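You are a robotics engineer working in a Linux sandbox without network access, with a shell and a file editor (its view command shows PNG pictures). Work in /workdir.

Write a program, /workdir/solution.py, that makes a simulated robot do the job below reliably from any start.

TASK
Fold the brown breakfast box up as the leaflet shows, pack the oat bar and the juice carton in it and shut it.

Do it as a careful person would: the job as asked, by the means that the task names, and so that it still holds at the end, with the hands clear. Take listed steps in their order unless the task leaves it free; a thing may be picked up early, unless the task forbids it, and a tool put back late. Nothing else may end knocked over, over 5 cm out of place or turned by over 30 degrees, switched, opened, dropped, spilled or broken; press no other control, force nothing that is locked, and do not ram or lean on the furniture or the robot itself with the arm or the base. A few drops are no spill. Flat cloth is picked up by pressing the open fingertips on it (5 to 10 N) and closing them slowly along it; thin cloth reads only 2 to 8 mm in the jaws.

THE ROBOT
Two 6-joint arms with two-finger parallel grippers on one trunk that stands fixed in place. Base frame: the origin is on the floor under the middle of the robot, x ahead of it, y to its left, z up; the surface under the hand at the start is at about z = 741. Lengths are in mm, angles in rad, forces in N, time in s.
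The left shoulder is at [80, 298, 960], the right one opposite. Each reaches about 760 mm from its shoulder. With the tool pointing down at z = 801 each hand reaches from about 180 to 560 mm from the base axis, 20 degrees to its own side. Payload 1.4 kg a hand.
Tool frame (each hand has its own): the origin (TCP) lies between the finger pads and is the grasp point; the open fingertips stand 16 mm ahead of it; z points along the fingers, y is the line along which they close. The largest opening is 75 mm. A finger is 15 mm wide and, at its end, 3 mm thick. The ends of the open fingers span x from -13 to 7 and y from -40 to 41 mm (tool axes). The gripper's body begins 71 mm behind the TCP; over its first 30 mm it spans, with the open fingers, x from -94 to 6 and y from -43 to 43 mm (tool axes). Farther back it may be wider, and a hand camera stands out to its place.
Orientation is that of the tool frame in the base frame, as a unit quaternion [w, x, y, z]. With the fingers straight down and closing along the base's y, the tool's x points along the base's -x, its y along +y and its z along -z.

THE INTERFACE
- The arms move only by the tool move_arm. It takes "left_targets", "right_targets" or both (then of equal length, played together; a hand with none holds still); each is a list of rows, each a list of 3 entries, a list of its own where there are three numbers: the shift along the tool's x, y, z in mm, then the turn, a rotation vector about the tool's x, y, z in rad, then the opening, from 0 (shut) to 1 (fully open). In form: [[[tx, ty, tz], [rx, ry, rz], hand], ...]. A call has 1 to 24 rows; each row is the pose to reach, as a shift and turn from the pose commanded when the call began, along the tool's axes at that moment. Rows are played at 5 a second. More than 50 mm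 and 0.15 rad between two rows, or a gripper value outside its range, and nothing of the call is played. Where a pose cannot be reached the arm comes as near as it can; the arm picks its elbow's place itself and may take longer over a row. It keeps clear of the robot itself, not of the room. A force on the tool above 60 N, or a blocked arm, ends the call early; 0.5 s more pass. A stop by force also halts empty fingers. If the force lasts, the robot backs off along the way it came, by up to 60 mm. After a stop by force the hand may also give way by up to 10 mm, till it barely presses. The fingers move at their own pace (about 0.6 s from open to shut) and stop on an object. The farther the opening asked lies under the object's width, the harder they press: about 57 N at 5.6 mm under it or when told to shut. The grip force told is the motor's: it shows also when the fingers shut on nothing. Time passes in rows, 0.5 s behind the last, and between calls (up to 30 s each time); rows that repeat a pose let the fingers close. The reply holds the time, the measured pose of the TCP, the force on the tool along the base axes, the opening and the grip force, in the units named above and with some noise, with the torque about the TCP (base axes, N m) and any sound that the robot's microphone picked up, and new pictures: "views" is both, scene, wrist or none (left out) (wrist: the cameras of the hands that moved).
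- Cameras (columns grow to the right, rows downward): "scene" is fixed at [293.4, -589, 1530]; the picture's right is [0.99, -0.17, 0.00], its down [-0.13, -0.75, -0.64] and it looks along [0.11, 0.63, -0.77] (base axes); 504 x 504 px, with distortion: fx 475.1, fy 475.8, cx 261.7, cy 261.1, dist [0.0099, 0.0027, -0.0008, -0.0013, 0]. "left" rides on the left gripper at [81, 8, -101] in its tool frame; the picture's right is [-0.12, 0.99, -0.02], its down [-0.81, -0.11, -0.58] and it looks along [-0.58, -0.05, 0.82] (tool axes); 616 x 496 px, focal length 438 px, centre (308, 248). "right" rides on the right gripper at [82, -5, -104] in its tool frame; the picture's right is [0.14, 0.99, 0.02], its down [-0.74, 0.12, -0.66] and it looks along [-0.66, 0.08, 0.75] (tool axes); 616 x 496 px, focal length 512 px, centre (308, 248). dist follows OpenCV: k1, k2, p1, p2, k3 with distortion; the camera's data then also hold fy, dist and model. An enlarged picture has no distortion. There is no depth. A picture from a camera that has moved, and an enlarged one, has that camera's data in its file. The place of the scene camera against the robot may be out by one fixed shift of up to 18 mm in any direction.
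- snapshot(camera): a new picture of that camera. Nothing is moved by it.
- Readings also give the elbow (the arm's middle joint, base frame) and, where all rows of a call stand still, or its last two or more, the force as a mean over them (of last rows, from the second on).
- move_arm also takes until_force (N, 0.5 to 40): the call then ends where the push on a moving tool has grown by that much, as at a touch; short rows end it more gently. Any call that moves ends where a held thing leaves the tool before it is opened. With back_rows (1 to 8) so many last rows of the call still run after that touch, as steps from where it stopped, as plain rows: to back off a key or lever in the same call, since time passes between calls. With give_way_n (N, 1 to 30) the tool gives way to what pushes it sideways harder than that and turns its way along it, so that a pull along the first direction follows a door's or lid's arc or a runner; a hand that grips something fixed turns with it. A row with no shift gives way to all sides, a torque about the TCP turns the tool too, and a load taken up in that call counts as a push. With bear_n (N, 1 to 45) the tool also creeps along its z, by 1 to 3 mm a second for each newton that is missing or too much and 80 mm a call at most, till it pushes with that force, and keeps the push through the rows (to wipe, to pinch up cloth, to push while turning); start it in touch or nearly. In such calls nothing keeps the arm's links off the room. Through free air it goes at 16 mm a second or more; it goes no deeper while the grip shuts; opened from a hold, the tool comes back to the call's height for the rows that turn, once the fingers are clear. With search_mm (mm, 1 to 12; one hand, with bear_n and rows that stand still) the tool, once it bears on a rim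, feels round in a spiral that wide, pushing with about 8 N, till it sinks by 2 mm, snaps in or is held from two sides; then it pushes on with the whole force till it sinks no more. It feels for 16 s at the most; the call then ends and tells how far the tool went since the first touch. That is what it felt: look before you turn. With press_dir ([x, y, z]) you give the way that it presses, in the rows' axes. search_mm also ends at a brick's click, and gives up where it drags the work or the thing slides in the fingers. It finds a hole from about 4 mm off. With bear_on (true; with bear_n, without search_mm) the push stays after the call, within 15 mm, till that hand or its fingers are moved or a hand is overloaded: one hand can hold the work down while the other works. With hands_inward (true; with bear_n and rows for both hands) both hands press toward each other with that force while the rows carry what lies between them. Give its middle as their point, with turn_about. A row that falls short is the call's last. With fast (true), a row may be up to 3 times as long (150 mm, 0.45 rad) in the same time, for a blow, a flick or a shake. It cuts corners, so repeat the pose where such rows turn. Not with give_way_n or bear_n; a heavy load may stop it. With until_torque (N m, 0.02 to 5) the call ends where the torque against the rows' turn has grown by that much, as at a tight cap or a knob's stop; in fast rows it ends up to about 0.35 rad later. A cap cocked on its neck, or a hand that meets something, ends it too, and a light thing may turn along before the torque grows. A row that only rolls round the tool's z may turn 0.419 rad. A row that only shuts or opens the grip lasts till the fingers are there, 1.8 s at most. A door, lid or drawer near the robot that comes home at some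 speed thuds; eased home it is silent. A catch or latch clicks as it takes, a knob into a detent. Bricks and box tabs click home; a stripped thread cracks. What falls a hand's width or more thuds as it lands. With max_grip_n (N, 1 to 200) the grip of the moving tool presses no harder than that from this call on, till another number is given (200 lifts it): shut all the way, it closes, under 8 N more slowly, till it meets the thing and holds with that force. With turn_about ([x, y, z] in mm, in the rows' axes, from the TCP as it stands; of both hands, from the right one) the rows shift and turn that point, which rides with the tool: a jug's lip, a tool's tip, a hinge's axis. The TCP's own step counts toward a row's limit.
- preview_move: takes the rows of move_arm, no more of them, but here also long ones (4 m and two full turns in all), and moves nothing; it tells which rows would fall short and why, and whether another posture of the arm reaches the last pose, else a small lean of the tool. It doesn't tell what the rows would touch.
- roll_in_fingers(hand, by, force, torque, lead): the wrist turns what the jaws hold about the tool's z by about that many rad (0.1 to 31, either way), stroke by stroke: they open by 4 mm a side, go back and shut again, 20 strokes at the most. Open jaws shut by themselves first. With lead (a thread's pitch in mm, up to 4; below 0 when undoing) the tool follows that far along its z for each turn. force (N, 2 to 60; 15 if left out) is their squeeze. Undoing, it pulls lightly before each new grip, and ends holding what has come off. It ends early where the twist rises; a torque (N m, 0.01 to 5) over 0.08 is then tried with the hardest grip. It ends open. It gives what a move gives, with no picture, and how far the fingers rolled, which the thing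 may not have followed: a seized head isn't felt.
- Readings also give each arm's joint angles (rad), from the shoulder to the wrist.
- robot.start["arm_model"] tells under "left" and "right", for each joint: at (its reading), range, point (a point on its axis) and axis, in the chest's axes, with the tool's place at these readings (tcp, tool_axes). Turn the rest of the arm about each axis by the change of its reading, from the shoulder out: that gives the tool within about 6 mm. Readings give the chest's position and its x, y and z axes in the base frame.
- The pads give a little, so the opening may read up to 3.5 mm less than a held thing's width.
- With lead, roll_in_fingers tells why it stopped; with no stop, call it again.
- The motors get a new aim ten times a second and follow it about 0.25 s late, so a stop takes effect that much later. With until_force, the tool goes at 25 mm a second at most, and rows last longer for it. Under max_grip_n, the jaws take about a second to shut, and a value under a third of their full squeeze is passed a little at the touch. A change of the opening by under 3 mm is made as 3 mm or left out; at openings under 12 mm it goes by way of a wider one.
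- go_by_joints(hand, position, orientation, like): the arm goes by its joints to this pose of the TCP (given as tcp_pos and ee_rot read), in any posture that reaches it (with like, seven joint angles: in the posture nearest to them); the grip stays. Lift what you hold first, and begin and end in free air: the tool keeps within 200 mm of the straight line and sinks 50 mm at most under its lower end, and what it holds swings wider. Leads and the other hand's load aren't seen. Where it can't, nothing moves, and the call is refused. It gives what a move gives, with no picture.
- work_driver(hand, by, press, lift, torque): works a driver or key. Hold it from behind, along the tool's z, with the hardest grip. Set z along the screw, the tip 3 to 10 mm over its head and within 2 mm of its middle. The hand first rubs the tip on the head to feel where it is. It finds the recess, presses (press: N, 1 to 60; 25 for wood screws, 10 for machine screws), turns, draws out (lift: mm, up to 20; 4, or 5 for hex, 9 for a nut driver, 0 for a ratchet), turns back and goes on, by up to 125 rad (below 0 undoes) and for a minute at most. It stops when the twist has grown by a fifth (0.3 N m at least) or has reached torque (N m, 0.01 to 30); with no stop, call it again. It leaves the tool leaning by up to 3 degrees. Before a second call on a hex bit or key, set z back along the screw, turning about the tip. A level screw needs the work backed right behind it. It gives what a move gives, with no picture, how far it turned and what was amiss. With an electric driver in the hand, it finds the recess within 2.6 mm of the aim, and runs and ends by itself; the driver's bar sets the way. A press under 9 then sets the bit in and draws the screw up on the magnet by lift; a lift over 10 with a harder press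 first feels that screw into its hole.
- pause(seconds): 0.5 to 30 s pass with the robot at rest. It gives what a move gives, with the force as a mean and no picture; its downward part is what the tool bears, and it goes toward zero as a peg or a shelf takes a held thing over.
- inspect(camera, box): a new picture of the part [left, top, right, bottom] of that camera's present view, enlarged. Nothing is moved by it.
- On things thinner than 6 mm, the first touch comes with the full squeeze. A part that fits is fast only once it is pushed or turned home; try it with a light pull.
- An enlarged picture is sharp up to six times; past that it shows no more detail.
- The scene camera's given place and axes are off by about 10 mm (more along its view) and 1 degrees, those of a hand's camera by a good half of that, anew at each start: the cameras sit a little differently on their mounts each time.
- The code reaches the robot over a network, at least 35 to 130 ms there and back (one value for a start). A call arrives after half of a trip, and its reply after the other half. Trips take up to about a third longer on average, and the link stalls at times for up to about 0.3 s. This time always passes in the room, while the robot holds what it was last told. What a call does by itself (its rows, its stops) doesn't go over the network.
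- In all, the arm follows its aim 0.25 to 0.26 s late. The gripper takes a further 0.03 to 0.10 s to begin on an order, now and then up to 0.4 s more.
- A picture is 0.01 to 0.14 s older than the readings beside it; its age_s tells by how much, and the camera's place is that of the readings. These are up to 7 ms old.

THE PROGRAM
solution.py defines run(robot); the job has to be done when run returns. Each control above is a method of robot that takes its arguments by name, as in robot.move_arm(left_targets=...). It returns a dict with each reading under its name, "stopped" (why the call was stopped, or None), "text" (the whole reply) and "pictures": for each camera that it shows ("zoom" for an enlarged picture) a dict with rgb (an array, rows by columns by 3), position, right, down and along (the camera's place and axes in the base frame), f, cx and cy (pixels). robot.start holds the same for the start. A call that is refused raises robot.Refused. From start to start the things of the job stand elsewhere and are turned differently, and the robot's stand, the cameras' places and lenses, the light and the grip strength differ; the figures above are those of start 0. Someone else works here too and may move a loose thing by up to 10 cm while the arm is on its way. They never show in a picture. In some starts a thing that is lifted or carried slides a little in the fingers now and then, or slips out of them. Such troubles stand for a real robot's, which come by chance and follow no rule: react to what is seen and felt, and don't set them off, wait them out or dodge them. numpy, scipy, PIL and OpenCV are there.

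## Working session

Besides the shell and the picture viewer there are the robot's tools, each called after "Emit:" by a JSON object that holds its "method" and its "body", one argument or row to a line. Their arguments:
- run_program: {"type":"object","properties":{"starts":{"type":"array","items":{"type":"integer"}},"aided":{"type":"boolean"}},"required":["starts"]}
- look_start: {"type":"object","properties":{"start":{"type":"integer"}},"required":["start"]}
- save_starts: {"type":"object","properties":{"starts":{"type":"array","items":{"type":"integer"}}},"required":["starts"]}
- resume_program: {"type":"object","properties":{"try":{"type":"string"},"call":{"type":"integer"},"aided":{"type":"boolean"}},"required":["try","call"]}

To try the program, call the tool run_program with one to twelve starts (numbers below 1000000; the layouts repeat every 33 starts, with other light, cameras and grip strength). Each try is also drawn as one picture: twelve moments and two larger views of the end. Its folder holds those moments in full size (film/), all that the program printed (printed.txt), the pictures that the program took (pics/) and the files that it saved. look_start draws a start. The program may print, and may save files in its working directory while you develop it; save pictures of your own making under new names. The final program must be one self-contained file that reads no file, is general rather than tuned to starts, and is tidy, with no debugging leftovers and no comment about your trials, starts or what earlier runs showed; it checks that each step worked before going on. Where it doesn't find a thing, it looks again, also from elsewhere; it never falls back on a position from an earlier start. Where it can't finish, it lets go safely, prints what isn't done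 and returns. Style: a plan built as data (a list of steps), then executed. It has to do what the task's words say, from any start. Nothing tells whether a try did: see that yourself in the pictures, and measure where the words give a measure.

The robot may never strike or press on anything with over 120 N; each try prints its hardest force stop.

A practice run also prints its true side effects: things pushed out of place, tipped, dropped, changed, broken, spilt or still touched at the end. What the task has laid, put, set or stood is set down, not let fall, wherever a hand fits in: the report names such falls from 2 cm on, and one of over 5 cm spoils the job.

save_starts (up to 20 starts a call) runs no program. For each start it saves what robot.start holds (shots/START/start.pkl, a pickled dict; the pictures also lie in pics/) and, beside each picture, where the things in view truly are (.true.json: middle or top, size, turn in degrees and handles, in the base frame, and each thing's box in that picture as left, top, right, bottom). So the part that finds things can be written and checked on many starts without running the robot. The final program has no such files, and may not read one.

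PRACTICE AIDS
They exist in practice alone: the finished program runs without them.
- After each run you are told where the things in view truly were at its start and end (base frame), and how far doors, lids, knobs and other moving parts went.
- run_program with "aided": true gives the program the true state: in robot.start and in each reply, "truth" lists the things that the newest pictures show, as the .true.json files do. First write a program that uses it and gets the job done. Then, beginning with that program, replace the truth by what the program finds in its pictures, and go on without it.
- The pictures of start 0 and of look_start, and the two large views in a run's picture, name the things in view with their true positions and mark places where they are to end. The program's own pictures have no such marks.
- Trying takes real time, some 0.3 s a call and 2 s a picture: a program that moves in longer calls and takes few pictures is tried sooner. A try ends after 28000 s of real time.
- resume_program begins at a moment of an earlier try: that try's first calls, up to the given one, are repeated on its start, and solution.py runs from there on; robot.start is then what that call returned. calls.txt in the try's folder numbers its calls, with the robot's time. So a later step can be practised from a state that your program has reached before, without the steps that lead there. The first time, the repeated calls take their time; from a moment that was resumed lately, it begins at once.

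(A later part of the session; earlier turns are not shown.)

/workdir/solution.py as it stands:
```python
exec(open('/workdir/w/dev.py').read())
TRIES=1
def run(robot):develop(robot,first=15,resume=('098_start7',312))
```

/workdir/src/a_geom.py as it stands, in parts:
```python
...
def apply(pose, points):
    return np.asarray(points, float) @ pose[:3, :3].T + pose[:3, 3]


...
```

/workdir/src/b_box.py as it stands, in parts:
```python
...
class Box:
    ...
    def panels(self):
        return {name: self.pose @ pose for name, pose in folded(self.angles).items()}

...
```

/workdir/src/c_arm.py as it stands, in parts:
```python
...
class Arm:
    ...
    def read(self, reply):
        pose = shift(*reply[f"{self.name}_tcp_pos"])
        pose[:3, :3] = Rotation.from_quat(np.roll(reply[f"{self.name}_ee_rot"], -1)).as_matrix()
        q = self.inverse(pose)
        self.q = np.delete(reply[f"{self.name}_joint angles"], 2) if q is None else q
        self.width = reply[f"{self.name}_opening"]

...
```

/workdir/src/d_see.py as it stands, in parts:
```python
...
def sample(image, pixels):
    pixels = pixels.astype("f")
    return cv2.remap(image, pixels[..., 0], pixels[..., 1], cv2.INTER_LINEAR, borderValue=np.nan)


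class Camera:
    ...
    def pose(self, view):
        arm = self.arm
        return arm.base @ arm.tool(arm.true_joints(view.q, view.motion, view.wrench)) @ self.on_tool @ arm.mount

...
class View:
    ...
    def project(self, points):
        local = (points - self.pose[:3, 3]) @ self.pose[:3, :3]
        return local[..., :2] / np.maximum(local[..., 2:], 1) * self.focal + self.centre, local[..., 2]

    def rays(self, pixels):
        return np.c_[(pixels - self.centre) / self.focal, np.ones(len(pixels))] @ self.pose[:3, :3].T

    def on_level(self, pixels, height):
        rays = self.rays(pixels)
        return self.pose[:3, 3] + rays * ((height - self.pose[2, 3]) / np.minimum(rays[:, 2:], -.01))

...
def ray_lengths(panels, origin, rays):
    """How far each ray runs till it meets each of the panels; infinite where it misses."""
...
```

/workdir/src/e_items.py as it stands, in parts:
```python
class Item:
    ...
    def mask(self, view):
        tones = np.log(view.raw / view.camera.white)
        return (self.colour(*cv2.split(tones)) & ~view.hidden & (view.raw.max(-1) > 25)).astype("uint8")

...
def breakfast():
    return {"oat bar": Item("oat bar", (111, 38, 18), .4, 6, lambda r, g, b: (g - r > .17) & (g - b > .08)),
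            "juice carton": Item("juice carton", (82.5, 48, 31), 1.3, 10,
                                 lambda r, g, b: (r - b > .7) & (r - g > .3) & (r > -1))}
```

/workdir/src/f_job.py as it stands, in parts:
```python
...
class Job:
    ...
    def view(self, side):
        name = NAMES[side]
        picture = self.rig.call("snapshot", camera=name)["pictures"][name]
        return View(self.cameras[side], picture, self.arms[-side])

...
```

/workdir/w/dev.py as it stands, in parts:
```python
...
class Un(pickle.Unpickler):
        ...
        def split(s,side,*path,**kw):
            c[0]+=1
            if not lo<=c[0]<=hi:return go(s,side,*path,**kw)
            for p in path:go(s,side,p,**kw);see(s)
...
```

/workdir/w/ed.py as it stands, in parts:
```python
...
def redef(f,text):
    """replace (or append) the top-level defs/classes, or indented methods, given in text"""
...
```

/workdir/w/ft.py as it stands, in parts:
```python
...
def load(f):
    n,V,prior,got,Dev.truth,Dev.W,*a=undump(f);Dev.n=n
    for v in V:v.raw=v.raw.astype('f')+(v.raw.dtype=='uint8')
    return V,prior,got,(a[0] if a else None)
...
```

```bash
cd /workdir && cat src/k_lid.py src/z_plan.py w/dev.py w/full.py; cat w/lg w/tl w/ov
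```

```text
# ----------------------------------------------------------------------------------- the lid

def fold_flap(job):
    """Pinches the tuck flap on the upright lid and bends it forward."""
    def grip(flap, out=0):
        upright = shift(30, 66.5, 240) @ aim(0, 0, 50) @ shift(z=-out)
        return swung("flap", angles["back wall"], angles["lid"], flap) @ inv(swung("flap", 90)) @ upright

    angles = job.box.angles
    hold_side_wall(job, -1, 450, 110, -115)
    job.look(1, (60, 66, 170), {"lid": 3, "flap": 4}, ways=[(0, 0, 45)])
    job.reach(1, grip(angles["flap"], 70), 50)
    job.go(1, grip(angles["flap"]))
    job.pinch(1)
    job.go(1, *map(grip, np.linspace(angles["flap"], 92, 7)), speed=80)
    job.rig.call("pause", seconds=3)
    job.go(1, *map(grip, (75, 60, 45)), speed=80)
    job.let_go(1)
    angles["flap"] = 42
    job.look(1, (60, 50, 170), {"lid": 3, "flap": 10}, ways=[(0, 0, 45)])
    if angles["flap"] < 25:
        raise Trouble("the flap is not folded")


def fold_wings(job):
    """Both hands fold the wings and lower the lid till they are between the side walls; one then presses it on."""
    def grip(side, lid, wing, out=0):
        fold = swung(wings[side], angles["back wall"], lid, wing)
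        return fold @ mirrored(side, edge_grip(146, 214, 47, -43)) @ shift(z=-out)

    def both(lid, wing, push=(0, 0)):
        """Takes the lid and both wings from where they are to these angles."""
        stages = {side: np.linspace((angles["lid"], angles[name], push[0]), (lid, wing, push[1]), 5)
                  for side, name in wings.items()}
        job.together({side: [At(grip(side, *stage[:2]), force=-stage[2] * Z) for stage in stages[side]]
                      for side in NAMES}, speed=70)
        angles.update({"lid": lid, **dict.fromkeys(wings.values(), wing)})

    def leaving(side):
        return [At(), At(opening=14), At(), At(), grip(side, 38, 88, 35), shift(45 * side, 0, 20) @ grip(side, 33, 75, 35)]

    def on_flap(lid, push=0, off=0):
        point = apply(swung("flap", angles["back wall"], lid, angles["flap"]), (35, 281, -2 - off))
        return At(shift(*point) @ aim(-60, -30, 35), 0, -push * Z)

    angles, wings = job.box.angles, {side: f"{name} wing" for side, name in NAMES.items()}
    views = [view for side in NAMES for view in job.views_of(side, (70 * side, 66, 110), [(0, 0, 30)])]
    job.refit(views, dict.fromkeys(("lid", "flap", *wings.values()), 3))
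    for side, name in wings.items():
        job.reach(side, grip(side, angles["lid"], angles[name], 70), 40)
    job.together({side: [grip(side, angles["lid"], angles[name])] for side, name in wings.items()})
    job.pinch(*NAMES)
    both(angles["lid"], 50)
    job.box.pose = job.stand_at(452, 10, -89)
    both(angles["lid"], 93)
    both(34, 93, (2, 4.5))
    both(40, 91, (4.5, 5))
    job.check_pinch(*NAMES)
    angles.update({"lid": 38, **dict.fromkeys(wings.values(), 88)})
    job.together({1: leaving(1), -1: [At(force=-6 * Z)]}, speed=80)
    job.reach(1, on_flap(38, off=35).pose, 0)
    angs(job, 1, ("lid", "flap", "rw", "lw"))
    job.go(1, on_flap(38), speed=50)
    job.together({-1: leaving(-1), 1: [on_flap(42, 4)]}, speed=80)
    angs(job, 1, ("lid", "flap", "rw", "lw"))
    job.go(1, *[on_flap(angle, 3) for angle in (47, 51, 55)], speed=40)
    job.rig.call("pause", seconds=8)
    angs(job, 1, ("lid", "flap", "rw", "lw"))
    job.go(1, on_flap(52, 1), on_flap(45), on_flap(40, off=30), speed=40)
    angs(job, 1, ('lid', 'flap', 'rw', 'lw'))
    angles["lid"] = 42
    look_at_lid(job, dict.fromkeys(wings.values(), 10))
    if angles["lid"] < 27 or min(angles[name] for name in wings.values()) < 45:
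        raise Trouble("the wings are not between the side walls")
    angles.update(dict.fromkeys(wings.values(), 88))


def look_at_lid(job, creases=()):
    views = [view for side in NAMES for view in job.views_of(side, (20 * side, -10, 70))]
    return job.refit(views, {"lid": 10, "flap": 15, **dict(creases)})


def flap_is_in(job):
    _, y, z = apply(folded(job.box.angles)["flap"], (0, 328, 0))
    return job.box.angles["lid"] > 80 or y > -76 and z < 66


def lift_lid(job):
    """Raises a lid whose flap has come down before the front wall, with a fingertip under its corner."""
    def under(lid, out=0):
        point = apply(swung("lid", angles["back wall"], lid), (80, 263, 22))
        return shift(*point) @ aim(180, 0, 75) @ shift(z=-out)

    angles = job.box.angles
    job.reach(1, under(angles["lid"], 60), 0)
    job.go(1, under(angles["lid"], 22), speed=50)
    job.rig.settle(job.arms[1])
    job.go(1, *map(under, np.linspace(angles["lid"], 34, 6)), under(36, 60), speed=40)
    angles["lid"] = 42
    look_at_lid(job)
    if angles["lid"] > 56:
        raise Trouble("the lid does not come up again")


def tuck_flap(job):
    """One finger bends the flap under the half-shut lid; the other then takes the lid down with it.

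    The left hand backs the box meanwhile.
    """
    def on_flap(lid, flap, push=0):
        point = apply(swung("flap", angles["back wall"], lid, flap), (10, 301, 0))
        opening = np.interp(flap, (90, 120), (FULL, 56))
        return one_finger(point, rx(8) @ aim(0, 0, 27), -Y, opening, push * unit((10, 66.5, 70) - point))

    def on_lid(lid, tilt, opening, push, down):
        point = apply(swung("lid", angles["back wall"], lid), (10, 220, 0))
        return one_finger(point, rx(tilt) @ aim(0, 0, 27), Y, opening, push * Y - down * Z)

    def behind(y, out=0):
        return shift(10, y, 50) @ aim(190, 185, 61) @ shift(z=-out)

    def press(at):
        job.together({1: [at], -1: [At(force=-at.force * Y)]}, speed=50, dwell=1)
        for arm in job.arms.values():
            arm.insist()
        angs(job, 1, ("lid", "flap"))

    angles = job.box.angles
    if flap_is_in(job):
        return
    if angles["lid"] > 53:
        lift_lid(job)
    lid, flap = angles["lid"], angles["flap"]
    job.reach(-1, behind(96, 60), 0)
    job.go(-1, behind(96), behind(82), speed=50)
    job.reach(1, shift(0, -10, 35) @ on_flap(lid, flap).pose, FULL)
    for angle, bend in zip(np.linspace(lid, 46, 7), np.linspace(flap, 118, 7)):
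        press(on_flap(angle, bend, min((bend - flap) / 10, 5)))
    for stage in ((49, 8, 45, 4, 4), (56, 15, 44, 2, 5.5), (63, 22, 44, 1, 6), (70, 27, 44, 1, 6.5), (71, 27, 44, 1, 6.5)):
        press(on_lid(*stage))
    for stage in ((72, 21, 52, 0, 6.5), (75, 10, 66, 0, 6.5), (83, 5, FULL, 0, 8), (90, 5, FULL, 0, 10)):
        press(on_lid(*stage))
    for arm in job.arms.values():
        arm.trim = np.zeros(6)
    job.together({1: [At(), shift(z=60) @ on_lid(90, 5, FULL, 0, 0).pose], -1: [behind(96), behind(96, 60)]}, speed=80)
    angles.update({"lid": 86, "flap": 93})
    look_at_lid(job)
    if not flap_is_in(job):
        raise Trouble("the flap is not in the box")


def press_lid(job):
    def on_lid(lid, push=0, off=0):
        point = apply(swung("lid", angles["back wall"], lid), (0, 250, -2.5 - off))
        return At(shift(*point) @ rx(15) @ aim(-90), 60, -push * Z)

    angles = job.box.angles
    tuck_flap(job)
    job.rest(-1)
    job.reach(1, on_lid(angles["lid"], off=30).pose, 60)
    job.go(1, *map(on_lid, np.linspace(angles["lid"], 91, 4), (0, 2, 3, 4)), on_lid(91, 12), speed=35)
    job.rig.call("pause", seconds=10)
    job.go(1, on_lid(91), on_lid(91, off=60))
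    angles.update({"lid": 90, "flap": 90})
    look_at_lid(job)
    if angles["lid"] <= 80:
        raise Trouble("the lid does not stay shut")


def set_box_down(job):
    hold_side_wall(job, -1, 410, 0, -90)
    job.let_go(-1, 30, 90)


# ---------------------------------------------------------------------------------- the plan

# `creases` names those that may stand at any angle when the step has gone wrong.
Step = namedtuple("Step", "title action arguments creases", defaults=((), ()))

PLAN = [
    Step("find the things and calibrate", learn_the_place),
    Step("put the oat bar aside", put_aside, ["oat bar"]),
    Step("put the juice carton aside", put_aside, ["juice carton"]),
    Step("square the blank", square_blank),
    Step("lay the oat bar ready", put_aside, ["oat bar"]),
    Step("lay the juice carton ready", put_aside, ["juice carton"]),
    Step("raise the back wall", raise_back_wall, [], ["back wall", "right back ear"]),
    Step("raise the front wall", raise_front_wall, [], ["front wall", "right front ear"]),
    Step("crease the front wall", crease_front_wall, [], ["front wall"]),
    Step("fold the right back ear in", fold_ear, [1, 1], ["right back ear"]),
    Step("fold the right front ear in", fold_ear, [1, -1], ["right front ear"]),
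    Step("roll the right side wall over its ears", roll_side_wall, [1], ["right outer wall", "right inner wall"]),
    Step("take the box by its right wall", hold_side_wall, [1, 425, 0, -90]),
    Step("fold the left back ear in", fold_ear, [-1, 1], ["left back ear"]),
    Step("fold the left front ear in", fold_ear, [-1, -1], ["left front ear"]),
    Step("roll the left side wall over its ears", roll_side_wall, [-1], ["left outer wall", "left inner wall"]),
    Step("pack the oat bar", pack, ["oat bar", 22, 14]),
    Step("push the oat bar to the back", push_back, ["oat bar"]),
    Step("pack the juice carton", pack, ["juice carton", -17, -4]),
    Step("fold the tuck flap", fold_flap, [], ["flap"]),
    Step("set the box down", set_box_down),
    Step("fold the wings into the box", fold_wings, [], ["lid", "right wing", "left wing"]),
    Step("tuck the flap in", tuck_flap, [], ["lid", "flap"]),
    Step("press the lid shut", press_lid, [], ["lid"]),
]
TRIES = 3


def carry_out(job, step):
    for attempt in range(1, TRIES + 1):
        try:
            if attempt > 1:
                job.recover(step.creases)
            return step.action(job, *step.arguments)
        except Trouble as trouble:
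            print(f"Could not {step.title} (attempt {attempt}): {trouble}.")
    raise Trouble(f"could not {step.title}")


def run(robot):
    job = Job(robot)
    for number, step in enumerate(PLAN):
        try:
            carry_out(job, step)
        except Trouble:
            print("Not done: " + "; ".join(rest.title for rest in PLAN[number:]) + ".")
            job.free_hands()
            break
    else:
        print("The box is folded, packed and shut.")
    for side in NAMES:
        with suppress(Trouble):
            job.rest(side)
# development harness: state persistence, truth comparison, montage
exec(open('/workdir/w/hd.py').read());import os,traceback
short=lambda n:''.join(w[0] for w in n.split()) if n not in('flap','lid') else n
class Dev:n=0;truth={};ims=[];fits=[];W=None;log=None;verbose=0;job=None;fresh=set()
def say(*a,loud=0):
    if Dev.log is None:Dev.log=open('log.txt','w')
    print(*a,file=Dev.log,flush=True)
    if loud or Dev.verbose:print(*a)
_call=Rig.call
def call(s,control,**kw):
    r=_call(s,control,**kw);Dev.n+=1
    t=[l for l in r['text'].split('\n') if l and not l.startswith(('left_','right_','chest','time_s','taken')) and 'joints allow' not in l and 'cy of its own' not in l]
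    if t or r['stopped']:say('   !!',Dev.n,str(t)[:150].replace('; the commanded pose is now the measured one',''))
    if r.get('truth'):
        if control!='snapshot' or Dev.moved:Dev.truth={}
        Dev.truth.update({t['name'].replace('brown breakfast box','').strip().replace('tuck flap','flap').replace('lid wing','wing'):t for t in r['truth']})
    Dev.moved=control!='snapshot'
    return r
Rig.call=call;Dev.moved=1
def true_box():
    T=Dev.truth
    if '' not in T:return None
    t=T[''];Q=[(complex(*p),complex(*T[n]['pivot'][:2])) for n,p in(('front wall',(0,-66.5)),('back wall',(0,66.5)),('left outer wall',(-108.3,0)),('right outer wall',(108.3,0))) if n in T]+[(0,complex(*t['centre'][:2]))]
    a,c=np.array(Q).T;z=((c-c.mean())*np.conj(a-a.mean())).sum()+3300*np.exp(1j*np.radians(t['yaw']));z/=abs(z);o=c.mean()-z*a.mean()
    return shift(o.real,o.imag,t['centre'][2]-1.5)@rz(np.degrees(np.angle(z)))
def addim(im,label=''):
    im=im[::-1,::-1].copy();cv2.putText(im,f'{Dev.n} {label}',(4,34),0,1.2,(255,255,0),3);Dev.ims.append(im);cv2.imwrite(f'o{Dev.n:03}_{len(Dev.ims):03}.jpg',im[...,::-1])
def flush():
    cv2.imwrite('/workdir/w/m.png',np.zeros((8,8),'uint8'))
    if Dev.ims:
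        n=len(Dev.ims)
        for f in('m.png','/workdir/w/m.png'):montage(Dev.ims,2 if n<5 else 3 if n<10 else 4 if n<21 else 5 if n<31 else 6,1100 if n<21 else 1300,f)
def report(box,was=None):
    o='';B=true_box()
    if was is not None:D=inv(was.pose)@box.pose;o+=f'moved {D[:3,3]} {heading(D):.1f} '
    if B is not None and Dev.W is not None:D=inv(Dev.W@B)@box.pose;o+=f"ERR {D[:3,3]} {heading(D):.1f}"+(f" t{Dev.truth['']['tilt']}" if Dev.truth['']['tilt'] else '')
    for n in CREASES:
        t=Dev.truth.get(n,{}).get('now');e=box.angles[n]
        if (t is not None and abs(t-e)>3.5) or (was is not None and abs(e-Dev.last.get(n,0))>4):o+=f" {short(n)}={e:.0f}"+('' if t is None else f'({t:.0f})');Dev.last[n]=e
    return o
Dev.last={}
_adopt=Job.adopt
def adopt(s,fit,*a,**k):
    say(f'   # {Dev.n} {fit.support():.2f}/{fit.agrees.sum()}',report(fit.box,s.box))
    for v in fit.views:addim(overlay(v,fit.box))
    if Dev.keep:
        V=[copy.deepcopy(v) for v in fit.views]
        for v in V:v.raw=(v.raw-.5).clip(0,255).astype('uint8')
        dump((Dev.n,V,s.box,fit.box,Dev.truth,Dev.W,Dev.args),f'fit{Dev.n:03}.pkl')
    return _adopt(s,fit,*a,**k)
_refit=Job.refit
def refit(s,views,creases=None,loose=ON_TABLE):Dev.args=(creases,loose);return _refit(s,views,creases,loose)
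Job.refit=refit;Dev.args=None
Job.adopt=adopt;Dev.keep=1
def peek(job,side,box=True):
    v=job.view(side);say(f'   o {Dev.n}',report(job.box));addim(overlay(v,job.box if box else None))
def angs(job,side,names=None):
    job.rig.call('snapshot',camera=NAMES[side]);n=NAMES[side][0]
    say('    ',*[f"{short(k)}={t['now']}" for k,t in sorted(Dev.truth.items()) if 'now' in t and short(k) in (names or ('bw','fw',n+'ow',n+'wt',n+'iw'))],*([] if true_box() is None else ['box at',(D:=inv(job.box.pose)@Dev.W@true_box())[:3,3],round(heading(D),1)]))
def scene(job,p=(0,0,60),half=100):
    c=job.rig.call('snapshot',camera='scene')['pictures']['scene'];d=apply(job.box.pose,p)-c['position'];z=d@c['along']
    u,v=np.clip(np.array([d@c['right'],d@c['down']])/z*c['f']+(c['cx'],c['cy']),half,504-half)
    im=job.rig.call('inspect',camera='scene',box=[int(u-half),int(v-half),int(u+half),int(v+half)])['pictures']['zoom']['rgb'];addim(cv2.resize(im[49:-49],(616,496))[::-1,::-1]);say(f'   s {Dev.n}',report(job.box))
_measure=Item.measure
def measure(s,views,level,*a,**k):
    e=_measure(s,views,level,*a,**k);t=Dev.truth.get(s.name);o=''
    if t and Dev.W is not None and s.pose is not None:o=f"ERR {(s.block().pose[:3,3]-apply(Dev.W,t['centre']))} {wrap(heading(s.pose)-heading(Dev.W)-t['yaw']-90*(s.name[0]=='j'),180):.0f} true size {t['size']}"
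    say(f'   i {Dev.n} {s.name} {e:.1f}',*([] if s.pose is None else [s.pose[:2,3],round(heading(s.pose)),s.size]),o)
    for v in views[-1:]:
        im=overlay(v,None)
        if s.pose is not None:cv2.polylines(im,[cv2.convexHull(v.project(apply(s.pose,s.CORNERS*s.size))[0].astype('int32'))],1,(255,0,255),2)
        if Dev.items:addim(im)
    return e
Item.measure=measure;Dev.items=1
_tog=Job.together
def together(s,paths,frame=None,**kw):
    _tog(s,paths,frame,**kw);F=inv(s.box.pose if frame is None else frame);o=[]
    for k in paths:
        a=s.arms[k];g,J=a.statics(a.q);fr=a.friction*(FRICTION+LOAD_FRICTION*abs(g));f=np.linalg.lstsq((J[:3]/STIFFNESS/fr).T,(a.command-a.q+a.sag*g/STIFFNESS)/fr-a.motion,rcond=None)[0]
        o.append(f"{a.name[0]} {(F@a.goal)[:3,3].round().astype(int)} e{(F@a.tip()-F@a.goal)[:3,3]} f{F[:3,:3]@f} w{a.width}"+(f" rot{np.degrees(rotvec(F@a.tip()@inv(F@a.goal)))}\n     q{a.q} lack{(a.lack()*1e3).round()} lead{((a.command-a.q)*1e3).round()} m{a.motion}\n" if Dev.joints else ''))
    if Dev.moves:say(Dev.n,' | '.join(o))
Job.together=together;Dev.moves=1;Dev.joints=0
class Pk(pickle.Pickler):
    def persistent_id(s,o):
        if isinstance(o,type) and globals().get(o.__name__) is o and o.__name__ in('Job','Rig','Arm','Camera','View','Box','Item','Block','At'):return o.__name__
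        if o is Dev.robot:return 'robot'
        if callable(o) and getattr(o,'__name__','')=='<lambda>':return 'lambda'
class Un(pickle.Unpickler):
    def persistent_load(s,k):return Dev.robot if k=='robot' else None if k=='lambda' else globals()[k]
Dev.robot=object()
def dump(o,f):Pk(open(f,'wb')).dump(o)
def undump(f):return Un(open(f,'rb')).load()
def mark(job,name):
    dump((job,Dev.W,Dev.n,Dev.last),f'state_{Dev.n}.pkl');say(f'== {Dev.n}: {name}')
def restore(run,n):
    job,Dev.W,Dev.n,Dev.last=undump(glob.glob(f'/workdir/runs/{run}*/state_{n}.pkl')[0])
    class R:start=pickle.load(open('/workdir/shots/6/start.pkl','rb'))
    new=Job(R)
    for a,b in [(job,new),(job.rig,new.rig)]+[(job.arms[s],new.arms[s]) for s in NAMES]+[(job.items[k],new.items[k]) for k in job.items]:a.__dict__={**b.__dict__,**a.__dict__}
    for k,i in breakfast().items():
        for a in('colour','grip','weight'):setattr(job.items[k],a,getattr(i,a))
    return job
def logged(f):
    def g(job,*a):
        try:return f(job,*a)
        except Trouble as e:say('RETRY',Dev.n,e,[f'{f.name}:{f.lineno}' for f in traceback.extract_tb(e.__traceback__) if '/src/' in f.filename][:3]);dump((job,Dev.W,Dev.n,Dev.last),f'state_{Dev.n}.pkl');raise
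    return g
def develop(robot,first=0,last=99,resume=None,after=None,**opt):
    Dev.robot=robot
    for k,v in opt.items():setattr(Dev,k,v)
    job=restore(*resume) if resume else Job(robot);Dev.job=job;t=time.time()
    if 'before' in opt:opt['before'](job)
    try:
        for i,step in list(enumerate(PLAN))[first:last]:
            mark(job,f'{i} {step.title}');carry_out(job,step._replace(action=logged(step.action)))
            if i==0:
                T=[k for k in robot.start.get('truth',[]) if k['name'].startswith('brown')];Dev.truth={t['name'][20:]:t for t in T};B=true_box()
                if B is None:job.face(1,job.box.pose[:3,3]);job.view(1);B=true_box();job.rest(1)
                if B is not None:Dev.W=job.box.pose@inv(B)
                say('box',job.box.pose[:3,3],round(heading(job.box.pose)),'far',round(job.far))
                for a in job.arms.values():say(a.errors,a.friction,a.sag*100)
        mark(job,'end')
        if after:after(job);mark(job,'end2')
        say(f'done {time.time()-t:.0f}s',loud=1)
    except Trouble as e:say('TROUBLE',Dev.n,e,[f'{f.name}:{f.lineno}' for f in traceback.extract_tb(e.__traceback__) if '/src/' in f.filename][:3],loud=1)
    except Exception:say(traceback.format_exc()[-900:],loud=1)
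    dump((job,Dev.W,Dev.n,Dev.last),'state_last.pkl');flush()

def stepwise(lo,hi,see):
    "split the moves of calls lo..hi (counted unsplit) into single waypoints, calling see(job) after each"
    def f(job):
        go=Job.go;c=[0]
        def split(s,side,*path,**kw):
            c[0]+=1
            if not lo<=c[0]<=hi:return go(s,side,*path,**kw)
            for p in path:go(s,side,p,**kw);see(s)
        Job.go=split
    return f
exec(open('/workdir/w/dev.py').read())
TRIES=1
def run(robot):develop(robot)
#!/bin/bash
n=$(ls /workdir/runs | tail -1 | cut -c1-3)
for f in /workdir/runs/${RUN:-$n}*/log.txt; do echo $f | cut -d/ -f4; grep -v '^\[' $f | sed -n "/${1:-.}/,${2:+/$2/}$([ -z "$2" ] && echo '$')p" | sed -E 's/ +/ /g; s/\[ /[/g; s/ [rl](wt|iw)=(89|9[01])\([89][0-9]\)//g' | cut -c1-170; done
#!/bin/bash
n=$(ls /workdir/runs | tail -1 | cut -c1-3)
for f in /workdir/runs/${RUN:-$n}*/log.txt; do echo -n "$(echo $f | cut -d/ -f4) "; grep '^==' $f | tail -3 | awk '{printf "%s%s ",$2,$3}'; echo; grep -h -B${1:-4} 'RETRY' $f | sed -E 's/ +/ /g; s/\[ /[/g; s/ [rl](wt|iw)=(89|9[01])\([89][0-9]\)//g' | cut -c1-170; done
#!/usr/bin/env python
# w/ov run_start:lo-hi ... (or run_start:-k for the last k) -> w/m.png
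import sys,glob,cv2,os
exec(open('/workdir/w/mo.py').read())
ims=[]
for a in sys.argv[1:]:
    r,s=a.split(':');n,_,st=r.partition('_');F=sorted(glob.glob(f'/workdir/runs/{n}_start{st or "*"}/o*.jpg'))
    if s.startswith('-'):F=F[int(s):]
    else:
        R=[(int(p.split('-')[0]),int(p.split('-')[-1])) for p in s.split(',')];F=[f for f in F if any(lo<=int(os.path.basename(f)[1:].split('_')[0])<=hi for lo,hi in R)]
    for f in F:
        im=cv2.imread(f)[...,::-1].copy();cv2.putText(im,'s'+st,(520,34),0,1.2,(255,0,0),3);ims.append(im)
n=len(ims);montage(ims,2 if n<5 else 3 if n<10 else 4 if n<21 else 5,1100 if n<21 else 1300,'/workdir/w/m.png')
```

```bash
cd /workdir && cat w/hd.py w/ft.py w/ed.py w/dry.py; ls runs/099_start7/fit* runs/098_start3/fit* runs/098_start4/fit* | tr '\n' ' '; grep '^==' runs/098_start3/log.txt runs/098_start4/log.txt | tail -34 | cut -c6- | tr '\n' ' '; nproc; df -h /workdir | tail -1
```

```text
exec(open('/workdir/w/mo.py').read());import pickle,glob,time,sys
for f_ in sorted(glob.glob('/workdir/src/[a-z]_*.py')):exec(compile(open(f_).read(),f_,'exec'))
np.set_printoptions(suppress=True,precision=1,linewidth=220)
# offline refit of saved views
exec(open('/workdir/w/dev.py').read())
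def load(f):
    n,V,prior,got,Dev.truth,Dev.W,*a=undump(f);Dev.n=n
    for v in V:v.raw=v.raw.astype('f')+(v.raw.dtype=='uint8')
    return V,prior,got,(a[0] if a else None)
def err(box,names):
    B=true_box();o=''
    if B is not None:D=inv(Dev.W@B)@box.pose;o=f"{D[:3,3]} {heading(D):.1f}"
    return o+''.join(f" {short(n)}={box.angles[n]:.0f}({Dev.truth.get(n,{}).get('now',np.nan):.0f})" for n in names)
class J:
    def __init__(s,box):s.box=box
    def adopt(s,fit):return fit
def rep(f,*pairs):
    f='/workdir/src/'+f if '/' not in f else f;s=open(f).read()
    for a,b in zip(pairs[::2],pairs[1::2]):
        assert s.count(a)==1,(s.count(a),a);s=s.replace(a,b)
    open(f,'w').write(s)
def redef(f,text):
    """replace (or append) the top-level defs/classes, or indented methods, given in text"""
    import re
    f='/workdir/src/'+f if '/' not in f else f;s=open(f).read();text=text.strip('\n');ind=re.match(' *',text).group()
    for part in re.split(r'\n\n+(?=%s(?:def|class) )'%ind,text):
        head=re.match(r' *(def|class) \w+',part).group();m=list(re.finditer(r'^%s\b.*\n(?:\n*%s .*\n)*'%(head,ind),s,re.M));assert len(m)<2,head
        if m:s=s[:m[0].start()]+part.rstrip('\n')+'\n'+s[m[0].end():]
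        else:s+=('\n' if ind else '\n\n')+part.rstrip('\n')+'\n'
    open(f,'w').write(s)
# mock robot: the world is whatever the program believes
exec(open('/workdir/solution.py').read())
os.makedirs('/tmp/dry',exist_ok=True);os.chdir('/tmp/dry')
STIFFNESS[:]=1e9;FRICTION[:]=1e-9;LOAD_FRICTION[:]=0
FING=np.array([(x,t/2,14-s,t/2) for s in(1.5,4,7,10,14,18,23,28,34,41,49,58,68,78) for t in[np.interp(s,[0,15,35,65],[3,5.5,12,23])] for w in[np.interp(s,[0,15,35,80],[11,15,27,90])] for x in np.linspace(6-t/2,6-w+t/2,4)])
def polydist(P,Q):
    E=np.roll(Q,-1,0)-Q;D=P[:,None]-Q;t=((D*E).sum(-1)/(E*E).sum(-1)).clip(0,1);d=norm(D-t[...,None]*E,axis=-1).min(1)
    c=((D[...,1]<0)!=(D[...,1]<E[:,1]))&(D[...,0]<E[:,0]*D[...,1]/np.where(E[:,1]==0,1,E[:,1]));return np.where(c.sum(1)%2,0,d)
LAB=[f'f{14-z:.0f}' for z in FING[:,2]]*2+['cam' if s[0]==6 and s[1]>20 else f'L{s[0]:.0f}' for s in BALLS[:-12]]
def fine(job,a,q,op,box=None,skip=0):
    T=a.base@a.tool(a.true_joints(q));S=np.vstack([FING*[1,s,1,1]+[0,s*op/2,0,0] for s in(1,-1)]);W=a.balls(q,op)
    P=np.vstack([apply(T,S[:,:3]),W[:-12]]);r=np.r_[S[:,3]-999*(14-S[:,2]<skip),BALLS[:-12,4]];d=P[:,2]-r-job.level;out={'table':(d.min(),LAB[d.argmin()])}
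    for k,F in (box or job.box).panels().items():
        Q=apply(inv(F),P);d=np.hypot(polydist(Q[:,:2],PANELS[k].outline),Q[:,2]-1.5)-1.5-r;out[short(k)]=(d.min(),LAB[d.argmin()])
    for k,b in [('trunk',TRUNK),('stand',job.blocks()[1])]+[(n[:3],i.block()) for n,i in job.items.items() if i.pose is not None]:
        d=norm(np.maximum(abs(apply(inv(b.pose),P))-b.half,0),axis=1)-r;d[len(S):len(S)+6]=99;out[k]=(d.min(),LAB[d.argmin()])
    return out
_play=Rig.play
def play(s,rows,**kw):
    job=Dev.job
    if job.box is not None:
        for a in rows:
            o=s.arms[-a.side];R=[(a.command,rows[a][0][1])]+rows[a];G=[]
            for i,(p,q) in enumerate(zip(R,R[1:])):
                for t in(.5,1):
                    g=fine(job,a,p[0]+(q[0]-p[0])*t,q[1]);d=norm(a.balls(*q)[:,None]-o.balls(*(rows[o][i] if o in rows else (o.command,o.opening))),axis=-1)-BALLS[:,4]-BALLS[:,4:5];g['arm']=(d.min(),'');G.append(g)
            out=[]
            for k in G[0]:
                i=np.argmin([g[k][0] for g in G]);d,n=G[i][k]
                if d<(18 if k in('arm','trunk','stand') else 7):out.append(f'{k}:{d:.0f}{n}@{(i+1)/len(G):.1f}')
            m=min(min((q-LOWEST).min(),(HIGHEST-q).min()) for q,_ in rows[a])
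            if m<.15:out.append(f'joint:{m:.2f}')
            if out and Dev.gaps:say('  gap',Dev.n+1,a.name[0],[f'{f.name}:{f.lineno}' for f in traceback.extract_stack() if '/src/' in f.filename and f.filename[13]>'f'][-1:],*out)
    _play(s,rows,**kw)
    for a in rows:
        a.q=a.command.copy();a.width=a.opening or 2.2
        for i in job.items.values():
            if not a.opening and i.pose is not None and apart(a.goal,i.pose)[0]<30:Mock.held[a.side]=i.size[1]
        if a.opening:Mock.held.pop(a.side,0)
        a.width=Mock.held.get(a.side,a.width)
    s.clicks+=1
Rig.play=play;Dev.gaps=1
class Mock:
    class Refused(Exception):pass
    held={}
    def __init__(s):s.start=pickle.load(open('/workdir/shots/6/start.pkl','rb'))
    def __getattr__(s,k):return lambda **kw:dict(text='',stopped=None)
    def snapshot(s,camera):
        job=Dev.job;c=job.cameras[1 if camera=='right' else -1];C=c.arm.tool(c.arm.q)@c.on_tool
        p=dict(position=C[:3,3],right=C[:3,0],down=C[:3,1],along=C[:3,2],f=480,cx=308,cy=248,rgb=np.zeros((496,616,3),'uint8'));v=View(c,p,job.arms[-c.arm.side])
        px=np.mgrid[.5:496:2,.5:616:2][::-1].reshape(2,-1).T;P=(job.box or Box(shift(400,60,740)@rz(-130))).panels();R=v.rays(px);L=ray_lengths(P,v.pose[:3,3],R)
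        col=[np.array([150,124,98])*(.8+.2*abs(F[2,2])+.1*abs(F[0,2])) for F in P.values()]+[(40,110,60),(230,120,30),(170,170,170)];L=[L]
        for i,y in zip(job.items.values(),(380,-350)):
            b=i.block() if i.pose is not None else Block(shift(400,y,740+i.size[2]/2),i.size/2);o=apply(inv(b.pose),v.pose[:3,3]);w=R@b.pose[:3,:3]+1e-9;lo,hi=(-b.half-o)/w,(b.half-o)/w
            e,l=np.minimum(lo,hi).max(1),np.maximum(lo,hi).min(1);L.append(np.where((e<l)&(e>0),e,np.inf)[:,None])
        p['rgb']=cv2.resize(np.array(col)[np.hstack(L+[np.full((len(R),1),1e8)]).argmin(1)].reshape(248,308,3).astype('uint8'),(616,496))
        return dict(text='',stopped=None,pictures={camera:p})
scene=lambda *a,**k:0
def ready(x0):
    def f(job):
        job.far=x0+330;job.box=Box(job.stand_at(x0,10,-91))
        for s,i in zip((-1,1),job.items.values()):i.pose=place_aside(job,s)
    return f
_dev=develop
develop=lambda r,*a,**k:_dev(r,*a,**{**k,'verbose':1,'moves':0,'keep':0,**eval('dict(%s)'%','.join(sys.argv[1:]))})
if __name__=='__main__':run(Mock())
runs/098_start3/fit124.pkl runs/098_start3/fit132.pkl runs/098_start3/fit139.pkl runs/098_start3/fit146.pkl runs/098_start3/fit174.pkl runs/098_start3/fit182.pkl runs/098_start3/fit193.pkl runs/098_start3/fit207.pkl runs/098_start3/fit219.pkl runs/098_start3/fit230.pkl runs/098_start3/fit241.pkl runs/098_start3/fit252.pkl runs/098_start3/fit269.pkl runs/098_start3/fit285.pkl runs/098_start3/fit295.pkl runs/098_start3/fit305.pkl runs/098_start3/fit321.pkl runs/098_start3/fit330.pkl runs/098_start3/fit353.pkl runs/098_start3/fit363.pkl runs/098_start3/fit378.pkl runs/098_start3/fit401.pkl runs/098_start3/fit411.pkl runs/098_start3/fit413.pkl runs/098_start3/fit423.pkl runs/098_start3/fit432.pkl runs/098_start3/fit438.pkl runs/098_start3/fit466.pkl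 runs/098_start4/fit124.pkl runs/098_start4/fit132.pkl runs/098_start4/fit139.pkl runs/098_start4/fit146.pkl runs/098_start4/fit153.pkl runs/098_start4/fit160.pkl runs/098_start4/fit174.pkl runs/098_start4/fit182.pkl runs/098_start4/fit193.pkl runs/098_start4/fit207.pkl runs/098_start4/fit220.pkl runs/098_start4/fit231.pkl runs/098_start4/fit242.pkl runs/098_start4/fit253.pkl runs/098_start4/fit278.pkl runs/098_start4/fit294.pkl runs/098_start4/fit304.pkl runs/098_start4/fit314.pkl runs/098_start4/fit346.pkl runs/098_start4/fit356.pkl runs/098_start4/fit379.pkl runs/098_start4/fit389.pkl runs/098_start4/fit406.pkl runs/098_start4/fit430.pkl runs/098_start4/fit439.pkl runs/098_start4/fit441.pkl runs/098_start4/fit451.pkl runs/098_start4/fit461.pkl runs/098_start4/fit467.pkl runs/098_start4/fit495.pkl runs/099_start7/fit331.pkl runs/099_start7/fit339.pkl runs/099_start7/fit362.pkl runs/099_start7/fit372.pkl runs/099_start7/fit388.pkl runs/099_start7/fit410.pkl runs/099_start7/fit420.pkl runs/099_start7/fit422.pkl runs/099_start7/fit432.pkl runs/099_start7/fit442.pkl runs/099_start7/fit448.pkl runs/099_start7/fit477.pkl runs/099_start7/fit524.pkl runs/099_start7/fit537.pkl 098_start3/log.txt:== 252: 11 roll the right side wall over its ears 098_start3/log.txt:== 269: 12 take the box by its right wall 098_start3/log.txt:== 285: 13 fold the left back ear in 098_start3/log.txt:== 295: 14 fold the left front ear in 098_start3/log.txt:== 305: 15 roll the left side wall over its ears 098_start3/log.txt:== 321: 16 pack the oat bar 098_start3/log.txt:== 353: 17 push the oat bar to the back 098_start3/log.txt:== 363: 18 pack the juice carton 098_start3/log.txt:== 401: 19 fold the tuck flap 098_start3/log.txt:== 423: 20 set the box down 098_start3/log.txt:== 434: 21 fold the wings into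 the box 098_start3/log.txt:== 466: 22 tuck the flap in 098_start4/log.txt:== 0: 0 find the things and calibrate 098_start4/log.txt:== 80: 1 put the oat bar aside 098_start4/log.txt:== 101: 2 put the juice carton aside 098_start4/log.txt:== 120: 3 square the blank 098_start4/log.txt:== 160: 4 lay the oat bar ready 098_start4/log.txt:== 165: 5 lay the juice carton ready 098_start4/log.txt:== 170: 6 raise the back wall 098_start4/log.txt:== 207: 7 raise the front wall 098_start4/log.txt:== 220: 8 crease the front wall 098_start4/log.txt:== 231: 9 fold the right back ear in 098_start4/log.txt:== 242: 10 fold the right front ear in 098_start4/log.txt:== 253: 11 roll the right side wall over its ears 098_start4/log.txt:== 278: 12 take the box by its right wall 098_start4/log.txt:== 294: 13 fold the left back ear in 098_start4/log.txt:== 304: 14 fold the left front ear in 098_start4/log.txt:== 314: 15 roll the left side wall over its ears 098_start4/log.txt:== 346: 16 pack the oat bar 098_start4/log.txt:== 379: 17 push the oat bar to the back 098_start4/log.txt:== 389: 18 pack the juice carton 098_start4/log.txt:== 430: 19 fold the tuck flap 098_start4/log.txt:== 451: 20 set the box down 098_start4/log.txt:== 463: 21 fold the wings into the box 2
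/dev/vda        252G  4.6G   77G   6% /
```

```bash
cd /workdir && cat > w/t1.py <<'E'
exec(open('/workdir/w/ft.py').read())
I=breakfast()
for f in ['098_start3/fit330','098_start3/fit353','098_start3/fit363','098_start3/fit378','098_start3/fit401','098_start4/fit356','098_start4/fit379','098_start4/fit389','098_start4/fit406','098_start4/fit430','099_start7/fit339','099_start7/fit362','099_start7/fit372','099_start7/fit388','099_start7/fit410']:
    V,prior,got,a=load(f'/workdir/runs/{f}.pkl');o=[]
    for it in I.values():
        for v in V:
            px=np.argwhere(it.mask(v))[:,::-1];P=v.on_level(px,got.pose[2,3]+3+it.size[2]);L=apply(inv(got.pose),P);ins=(abs(L[:,:2])<(100,66)).all(1)
            o.append(f"{it.name[0]} {((v.project(P)[1]/v.focal)[ins]**2).sum():.0f}"+(f" {L[ins,:2].min(0).round()}{L[ins,:2].max(0).round()}" if ins.sum()>50 else ''))
    print(f,*o,sep=' | ')
E
python w/t1.py; w/ov 098_3:353-363,401 098_4:379-389,430
```

```text
098_start3/fit330 | o 0 | o 0 | j 2 | j 73 [-67. -66.][42. 43.]
098_start3/fit353 | o 1902 [-84.  -2.][17. 38.] | o 1292 [-63.   0.][18. 39.] | j 81 [-20.   3.][ 1. 22.] | j 458 [-73. -66.][92. 45.]
098_start3/fit363 | o 1958 [-83.  21.][21. 63.] | o 1304 [-63.  25.][19. 63.] | j 99 [-64. -41.][34. 45.] | j 236 [-74. -66.][84. 47.]
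098_start3/fit378 | o 1252 [-87.  20.][35. 62.] | o 568 [-85.  25.][12. 62.] | j 67 [11. 27.][32. 45.] | j 43 [16. 30.][35. 48.]
098_start3/fit401 | o 1052 [-87.  23.][25. 62.] | o 449 [-85.  24.][12. 61.] | j 643 [ 11. -43.][53. 43.] | j 335 [ 11. -43.][37. 41.]
098_start4/fit356 | o 0 | o 0 | j 0 | j 0
098_start4/fit379 | o 1044 [-69.  -1.][12. 35.] | o 0 | j 32 [-77.   6.][-71.  18.] | j 0
098_start4/fit389 | o 1064 [-70.  24.][13. 63.] | o 0 | j 12 | j 0
098_start4/fit406 | o 921 [-84.  26.][20. 61.] | o 666 [-83.  29.][18. 63.] | j 64 [-57. -26.][62. 48.] | j 27
098_start4/fit430 | o 1108 [-84.  26.][19. 61.] | o 139 [-79.  29.][-18.  60.] | j 678 [-62. -44.][75. 49.] | j 18
099_start7/fit339 | o 0 | o 0 | j 0 | j 0
099_start7/fit362 | o 517 [-41.  -2.][ 9. 34.] | o 0 | j 6 | j 0
099_start7/fit372 | o 558 [-40.  26.][10. 63.] | o 0 | j 30 [-32.  30.][-14.  42.] | j 0
099_start7/fit388 | o 929 [-89.  26.][27. 61.] | o 306 [-87.  28.][-12.  62.] | j 31 | j 1
099_start7/fit410 | o 1248 [-90.  26.][28. 62.] | o 216 [-82.  26.][-20.  61.] | j 300 [  2. -40.][68. 43.] | j 0
```

View /workdir/w/m.png

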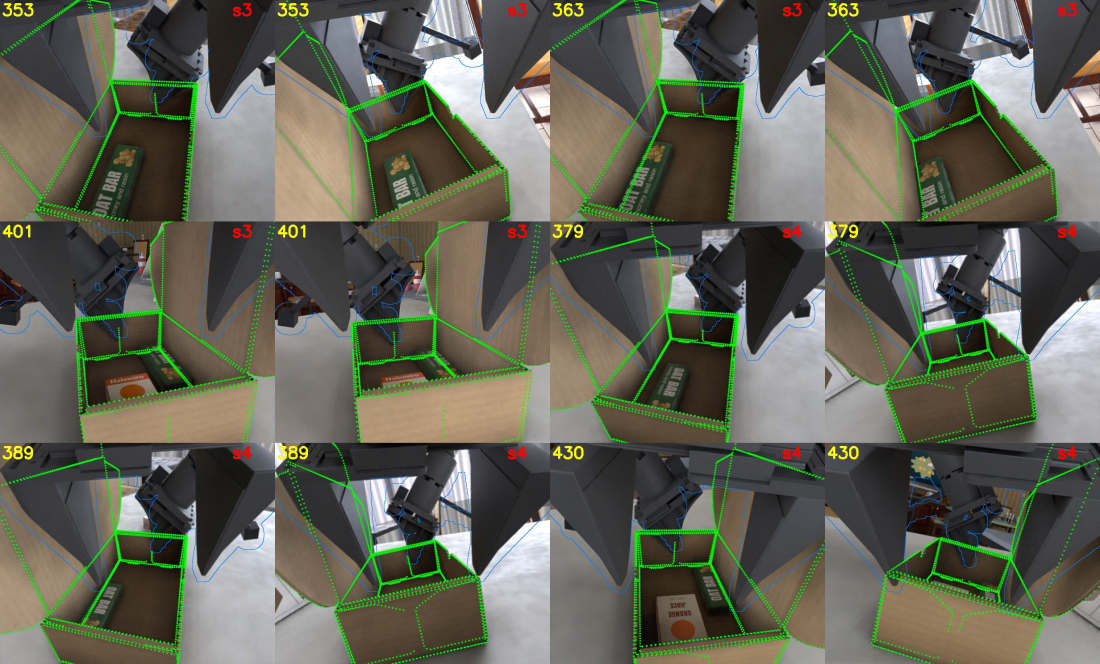

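```bash
cd /workdir && cp -r src bak/s5 && python - <<'E'
exec(open('w/ed.py').read())
redef('e_items.py','''
    def seen_at(self, pose, view, slack):
        """Whether a view shows this thing's colour at a pose, and next to none just beside it."""
        def count(margin):
            corners = view.project(apply(pose, self.CORNERS * (self.size + (2 * margin, 2 * margin, 2))))[0]
            hull = cv2.convexHull(corners.clip(-5000, 5000).astype("int32"))
            area = cv2.fillConvexPoly(np.zeros_like(mask), hull, 1) & ~view.hidden
            return (mask & area).sum(), area.sum()

        mask = self.mask(view)
        (within, area), (near, _), (around, _) = count(0), count(slack), count(slack + 20)
        return within > .08 * area + 50 and near > .96 * around

    def seen_in(self, box, view):
        """The points within the box's walls, 2 mm apart, where a view shows this thing's colour.

        The light in there is dim and brown, so colours are judged against the floor's.
        """
        grid = np.dstack([*np.mgrid[-98:99:2, -62:63:2], np.full((99, 63), THICK + self.size[2])])
        pixels, depth = view.project(apply(box.pose, grid))
        walls = ray_lengths(box.panels(), view.pose[:3, 3], view.rays(pixels.reshape(-1, 2))).min(1)
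        shown = (walls.reshape(depth.shape) > depth) & (sample(view.hidden.astype("f"), pixels) == 0)
        if not shown.any():
            return grid[shown]
        tones = [np.log(sample(channel, pixels)) for channel in cv2.split(view.raw)]
        tones = [tone - np.median(tone[shown]) + usual for tone, usual in zip(tones, (-.6, -.8, -.6 - CARD_WARMTH))]
        return grid[cv2.morphologyEx((shown & self.colour(*tones)).astype("uint8"), cv2.MORPH_OPEN, np.ones((2, 2))) > 0]
''')
E
tail -30 src/e_items.py; cat > w/t1.py <<'E'
exec(open('/workdir/w/ft.py').read())
I=breakfast()
for f in ['098_start3/fit330','098_start3/fit353','098_start3/fit363','098_start3/fit378','098_start3/fit401','098_start4/fit356','098_start4/fit379','098_start4/fit389','098_start4/fit406','098_start4/fit430','099_start7/fit339','099_start7/fit362','099_start7/fit372','099_start7/fit388','099_start7/fit410']:
    V,prior,got,a=load(f'/workdir/runs/{f}.pkl');o=[]
    for it in I.values():
        for v in V:
            L=it.seen_in(got,v)
            o.append(f"{it.name[0]} {4*len(L)}"+(f" {L[:,:2].min(0).round()}{L[:,:2].max(0).round()}" if len(L)>10 else ''))
    print(f,*o,sep=' | ')
E
```

```text
        def count(margin):
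            corners = view.project(apply(pose, self.CORNERS * (self.size + (2 * margin, 2 * margin, 2))))[0]
            hull = cv2.convexHull(corners.clip(-5000, 5000).astype("int32"))
            area = cv2.fillConvexPoly(np.zeros_like(mask), hull, 1) & ~view.hidden
            return (mask & area).sum(), area.sum()

        mask = self.mask(view)
        (within, area), (near, _), (around, _) = count(0), count(slack), count(slack + 20)
        return within > .08 * area + 50 and near > .96 * around


def breakfast():
    return {"oat bar": Item("oat bar", (111, 38, 18), .4, 6, lambda r, g, b: (g - r > .17) & (g - b > .08)),
            "juice carton": Item("juice carton", (82.5, 48, 31), 1.3, 10,
                                 lambda r, g, b: (r - b > .7) & (r - g > .3) & (r > -1))}

    def seen_in(self, box, view):
        """The points within the box's walls, 2 mm apart, where a view shows this thing's colour.

        The light in there is dim and brown, so colours are judged against the floor's.
        """
        grid = np.dstack([*np.mgrid[-98:99:2, -62:63:2], np.full((99, 63), THICK + self.size[2])])
        pixels, depth = view.project(apply(box.pose, grid))
        walls = ray_lengths(box.panels(), view.pose[:3, 3], view.rays(pixels.reshape(-1, 2))).min(1)
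        shown = (walls.reshape(depth.shape) > depth) & (sample(view.hidden.astype("f"), pixels) == 0)
        if not shown.any():
            return grid[shown]
        tones = [np.log(sample(channel, pixels)) for channel in cv2.split(view.raw)]
        tones = [tone - np.median(tone[shown]) + usual for tone, usual in zip(tones, (-.6, -.8, -.6 - CARD_WARMTH))]
        return grid[cv2.morphologyEx((shown & self.colour(*tones)).astype("uint8"), cv2.MORPH_OPEN, np.ones((2, 2))) > 0]
```

```bash
cd /workdir && python - <<'E'
s=open('src/e_items.py').read()
i=s.index('\n\ndef breakfast');j=s.index('\n    def seen_in')
s=s[:i]+s[j:]+s[i:j]
open('src/e_items.py','w').write(s)
E
tail -24 src/e_items.py | cut -c1-60; python w/t1.py
```

```text
        mask = self.mask(view)
        (within, area), (near, _), (around, _) = count(0), c
        return within > .08 * area + 50 and near > .96 * aro

    def seen_in(self, box, view):
        """The points within the box's walls, 2 mm apart, wh

        The light in there is dim and brown, so colours are 
        """
        grid = np.dstack([*np.mgrid[-98:99:2, -62:63:2], np.
        pixels, depth = view.project(apply(box.pose, grid))
        walls = ray_lengths(box.panels(), view.pose[:3, 3], 
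        shown = (walls.reshape(depth.shape) > depth) & (samp
        if not shown.any():
            return grid[shown]
        tones = [np.log(sample(channel, pixels)) for channel
        tones = [tone - np.median(tone[shown]) + usual for t
        return grid[cv2.morphologyEx((shown & self.colour(*t


def breakfast():
    return {"oat bar": Item("oat bar", (111, 38, 18), .4, 6,
            "juice carton": Item("juice carton", (82.5, 48, 
                                 lambda r, g, b: (r - b > .7
098_start3/fit330 | o 0 | o 0 | j 0 | j 16
098_start3/fit353 | o 1852 [-78.   0.][18. 40.] | o 1544 [-60.   4.][20. 40.] | j 412 [-52. -62.][98. 18.] | j 388 [ -6. -62.][98. 20.]
098_start3/fit363 | o 1932 [-78.  24.][22. 62.] | o 1372 [-60.  28.][20. 62.] | j 208 [-14. -32.][98. 42.] | j 512 [-22. -62.][ 98. -12.]
098_start3/fit378 | o 2544 [-84.  24.][42. 62.] | o 744 [-72.  28.][12. 56.] | j 32 | j 48 [20. 40.][36. 44.]
098_start3/fit401 | o 1756 [-82.  26.][36. 62.] | o 652 [-72.  28.][12. 46.] | j 1120 [ 14. -40.][54. 40.] | j 516 [ 14. -40.][36. 36.]
098_start4/fit356 | o 0 | o 0 | j 0 | j 0
098_start4/fit379 | o 1392 [-66.   2.][12. 36.] | o 0 | j 44 [ 80. -14.][84. -8.] | j 56 [ 48. -34.][ 96. -22.]
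098_start4/fit389 | o 1260 [-66.  28.][14. 62.] | o 0 | j 0 | j 32
098_start4/fit406 | o 1488 [-80.  28.][26. 62.] | o 816 [-76.  32.][18. 62.] | j 0 | j 0
098_start4/fit430 | o 1364 [-80.  30.][24. 62.] | o 288 [-64.  32.][-18.  56.] | j 584 [-56. -28.][74. 44.] | j 0
099_start7/fit339 | o 0 | o 0 | j 0 | j 0
099_start7/fit362 | o 516 [-38.   2.][10. 34.] | o 0 | j 128 [ 64. -26.][ 90. -16.] | j 0
099_start7/fit372 | o 620 [-38.  30.][10. 62.] | o 0 | j 532 [-18. -36.][98. 40.] | j 0
099_start7/fit388 | o 812 [-62.  30.][16. 62.] | o 532 [-82.  32.][-12.  56.] | j 124 [ 8. 30.][26. 44.] | j 0
099_start7/fit410 | o 1128 [-80.  30.][18. 62.] | o 244 [-54.  30.][-22.  38.] | j 316 [  4. -24.][68. 44.] | j 0
```

```bash
cd /workdir && sed -i 's/(-.6, -.8, -.6 - CARD_WARMTH)/(-1.35, -1.55, -1.77)/' src/e_items.py && python w/t1.py | sed -E 's/\| o [^|]*//g'
```

```text
098_start3/fit330 | j 0 | j 0
098_start3/fit353 | j 44 [-16.  12.][ 0. 18.] | j 16
098_start3/fit363 | j 52 [-14.  38.][ 4. 42.] | j 0
098_start3/fit378 | j 32 | j 48 [20. 40.][36. 44.]
098_start3/fit401 | j 976 [ 16. -40.][54. 40.] | j 384 [ 16. -38.][36. 36.]
098_start4/fit356 | j 0 | j 0
098_start4/fit379 | j 0 | j 0
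098_start4/fit389 | j 0 | j 0
098_start4/fit406 | j 0 | j 0
098_start4/fit430 | j 544 [-44. -28.][74. 42.] | j 0
099_start7/fit339 | j 0 | j 0
099_start7/fit362 | j 0 | j 0
099_start7/fit372 | j 16 | j 0
099_start7/fit388 | j 124 [ 8. 30.][26. 44.] | j 0
099_start7/fit410 | j 316 [  4. -24.][68. 44.] | j 0
```

```bash
cd /workdir && sed -i 's/MORPH_OPEN, np.ones((2, 2))/MORPH_OPEN, np.ones((3, 3))/' src/e_items.py && python w/t1.py | sed -E 's/\[[^|]*//g'; w/ov 099_7:388,410
```

```text
098_start3/fit330 | o 0 | o 0 | j 0 | j 0
098_start3/fit353 | o 1424 | o 1096 | j 0 | j 0
098_start3/fit363 | o 1804 | o 1280 | j 0 | j 0
098_start3/fit378 | o 2204 | o 696 | j 0 | j 0
098_start3/fit401 | o 1580 | o 540 | j 600 | j 72 
098_start4/fit356 | o 0 | o 0 | j 0 | j 0
098_start4/fit379 | o 824 | o 0 | j 0 | j 0
098_start4/fit389 | o 1252 | o 0 | j 0 | j 0
098_start4/fit406 | o 912 | o 356 | j 0 | j 0
098_start4/fit430 | o 828 | o 36 | j 520 | j 0
099_start7/fit339 | o 0 | o 0 | j 0 | j 0
099_start7/fit362 | o 428 | o 0 | j 0 | j 0
099_start7/fit372 | o 592 | o 0 | j 0 | j 0
099_start7/fit388 | o 740 | o 452 | j 36 | j 0
099_start7/fit410 | o 976 | o 220 | j 216 | j 0
```

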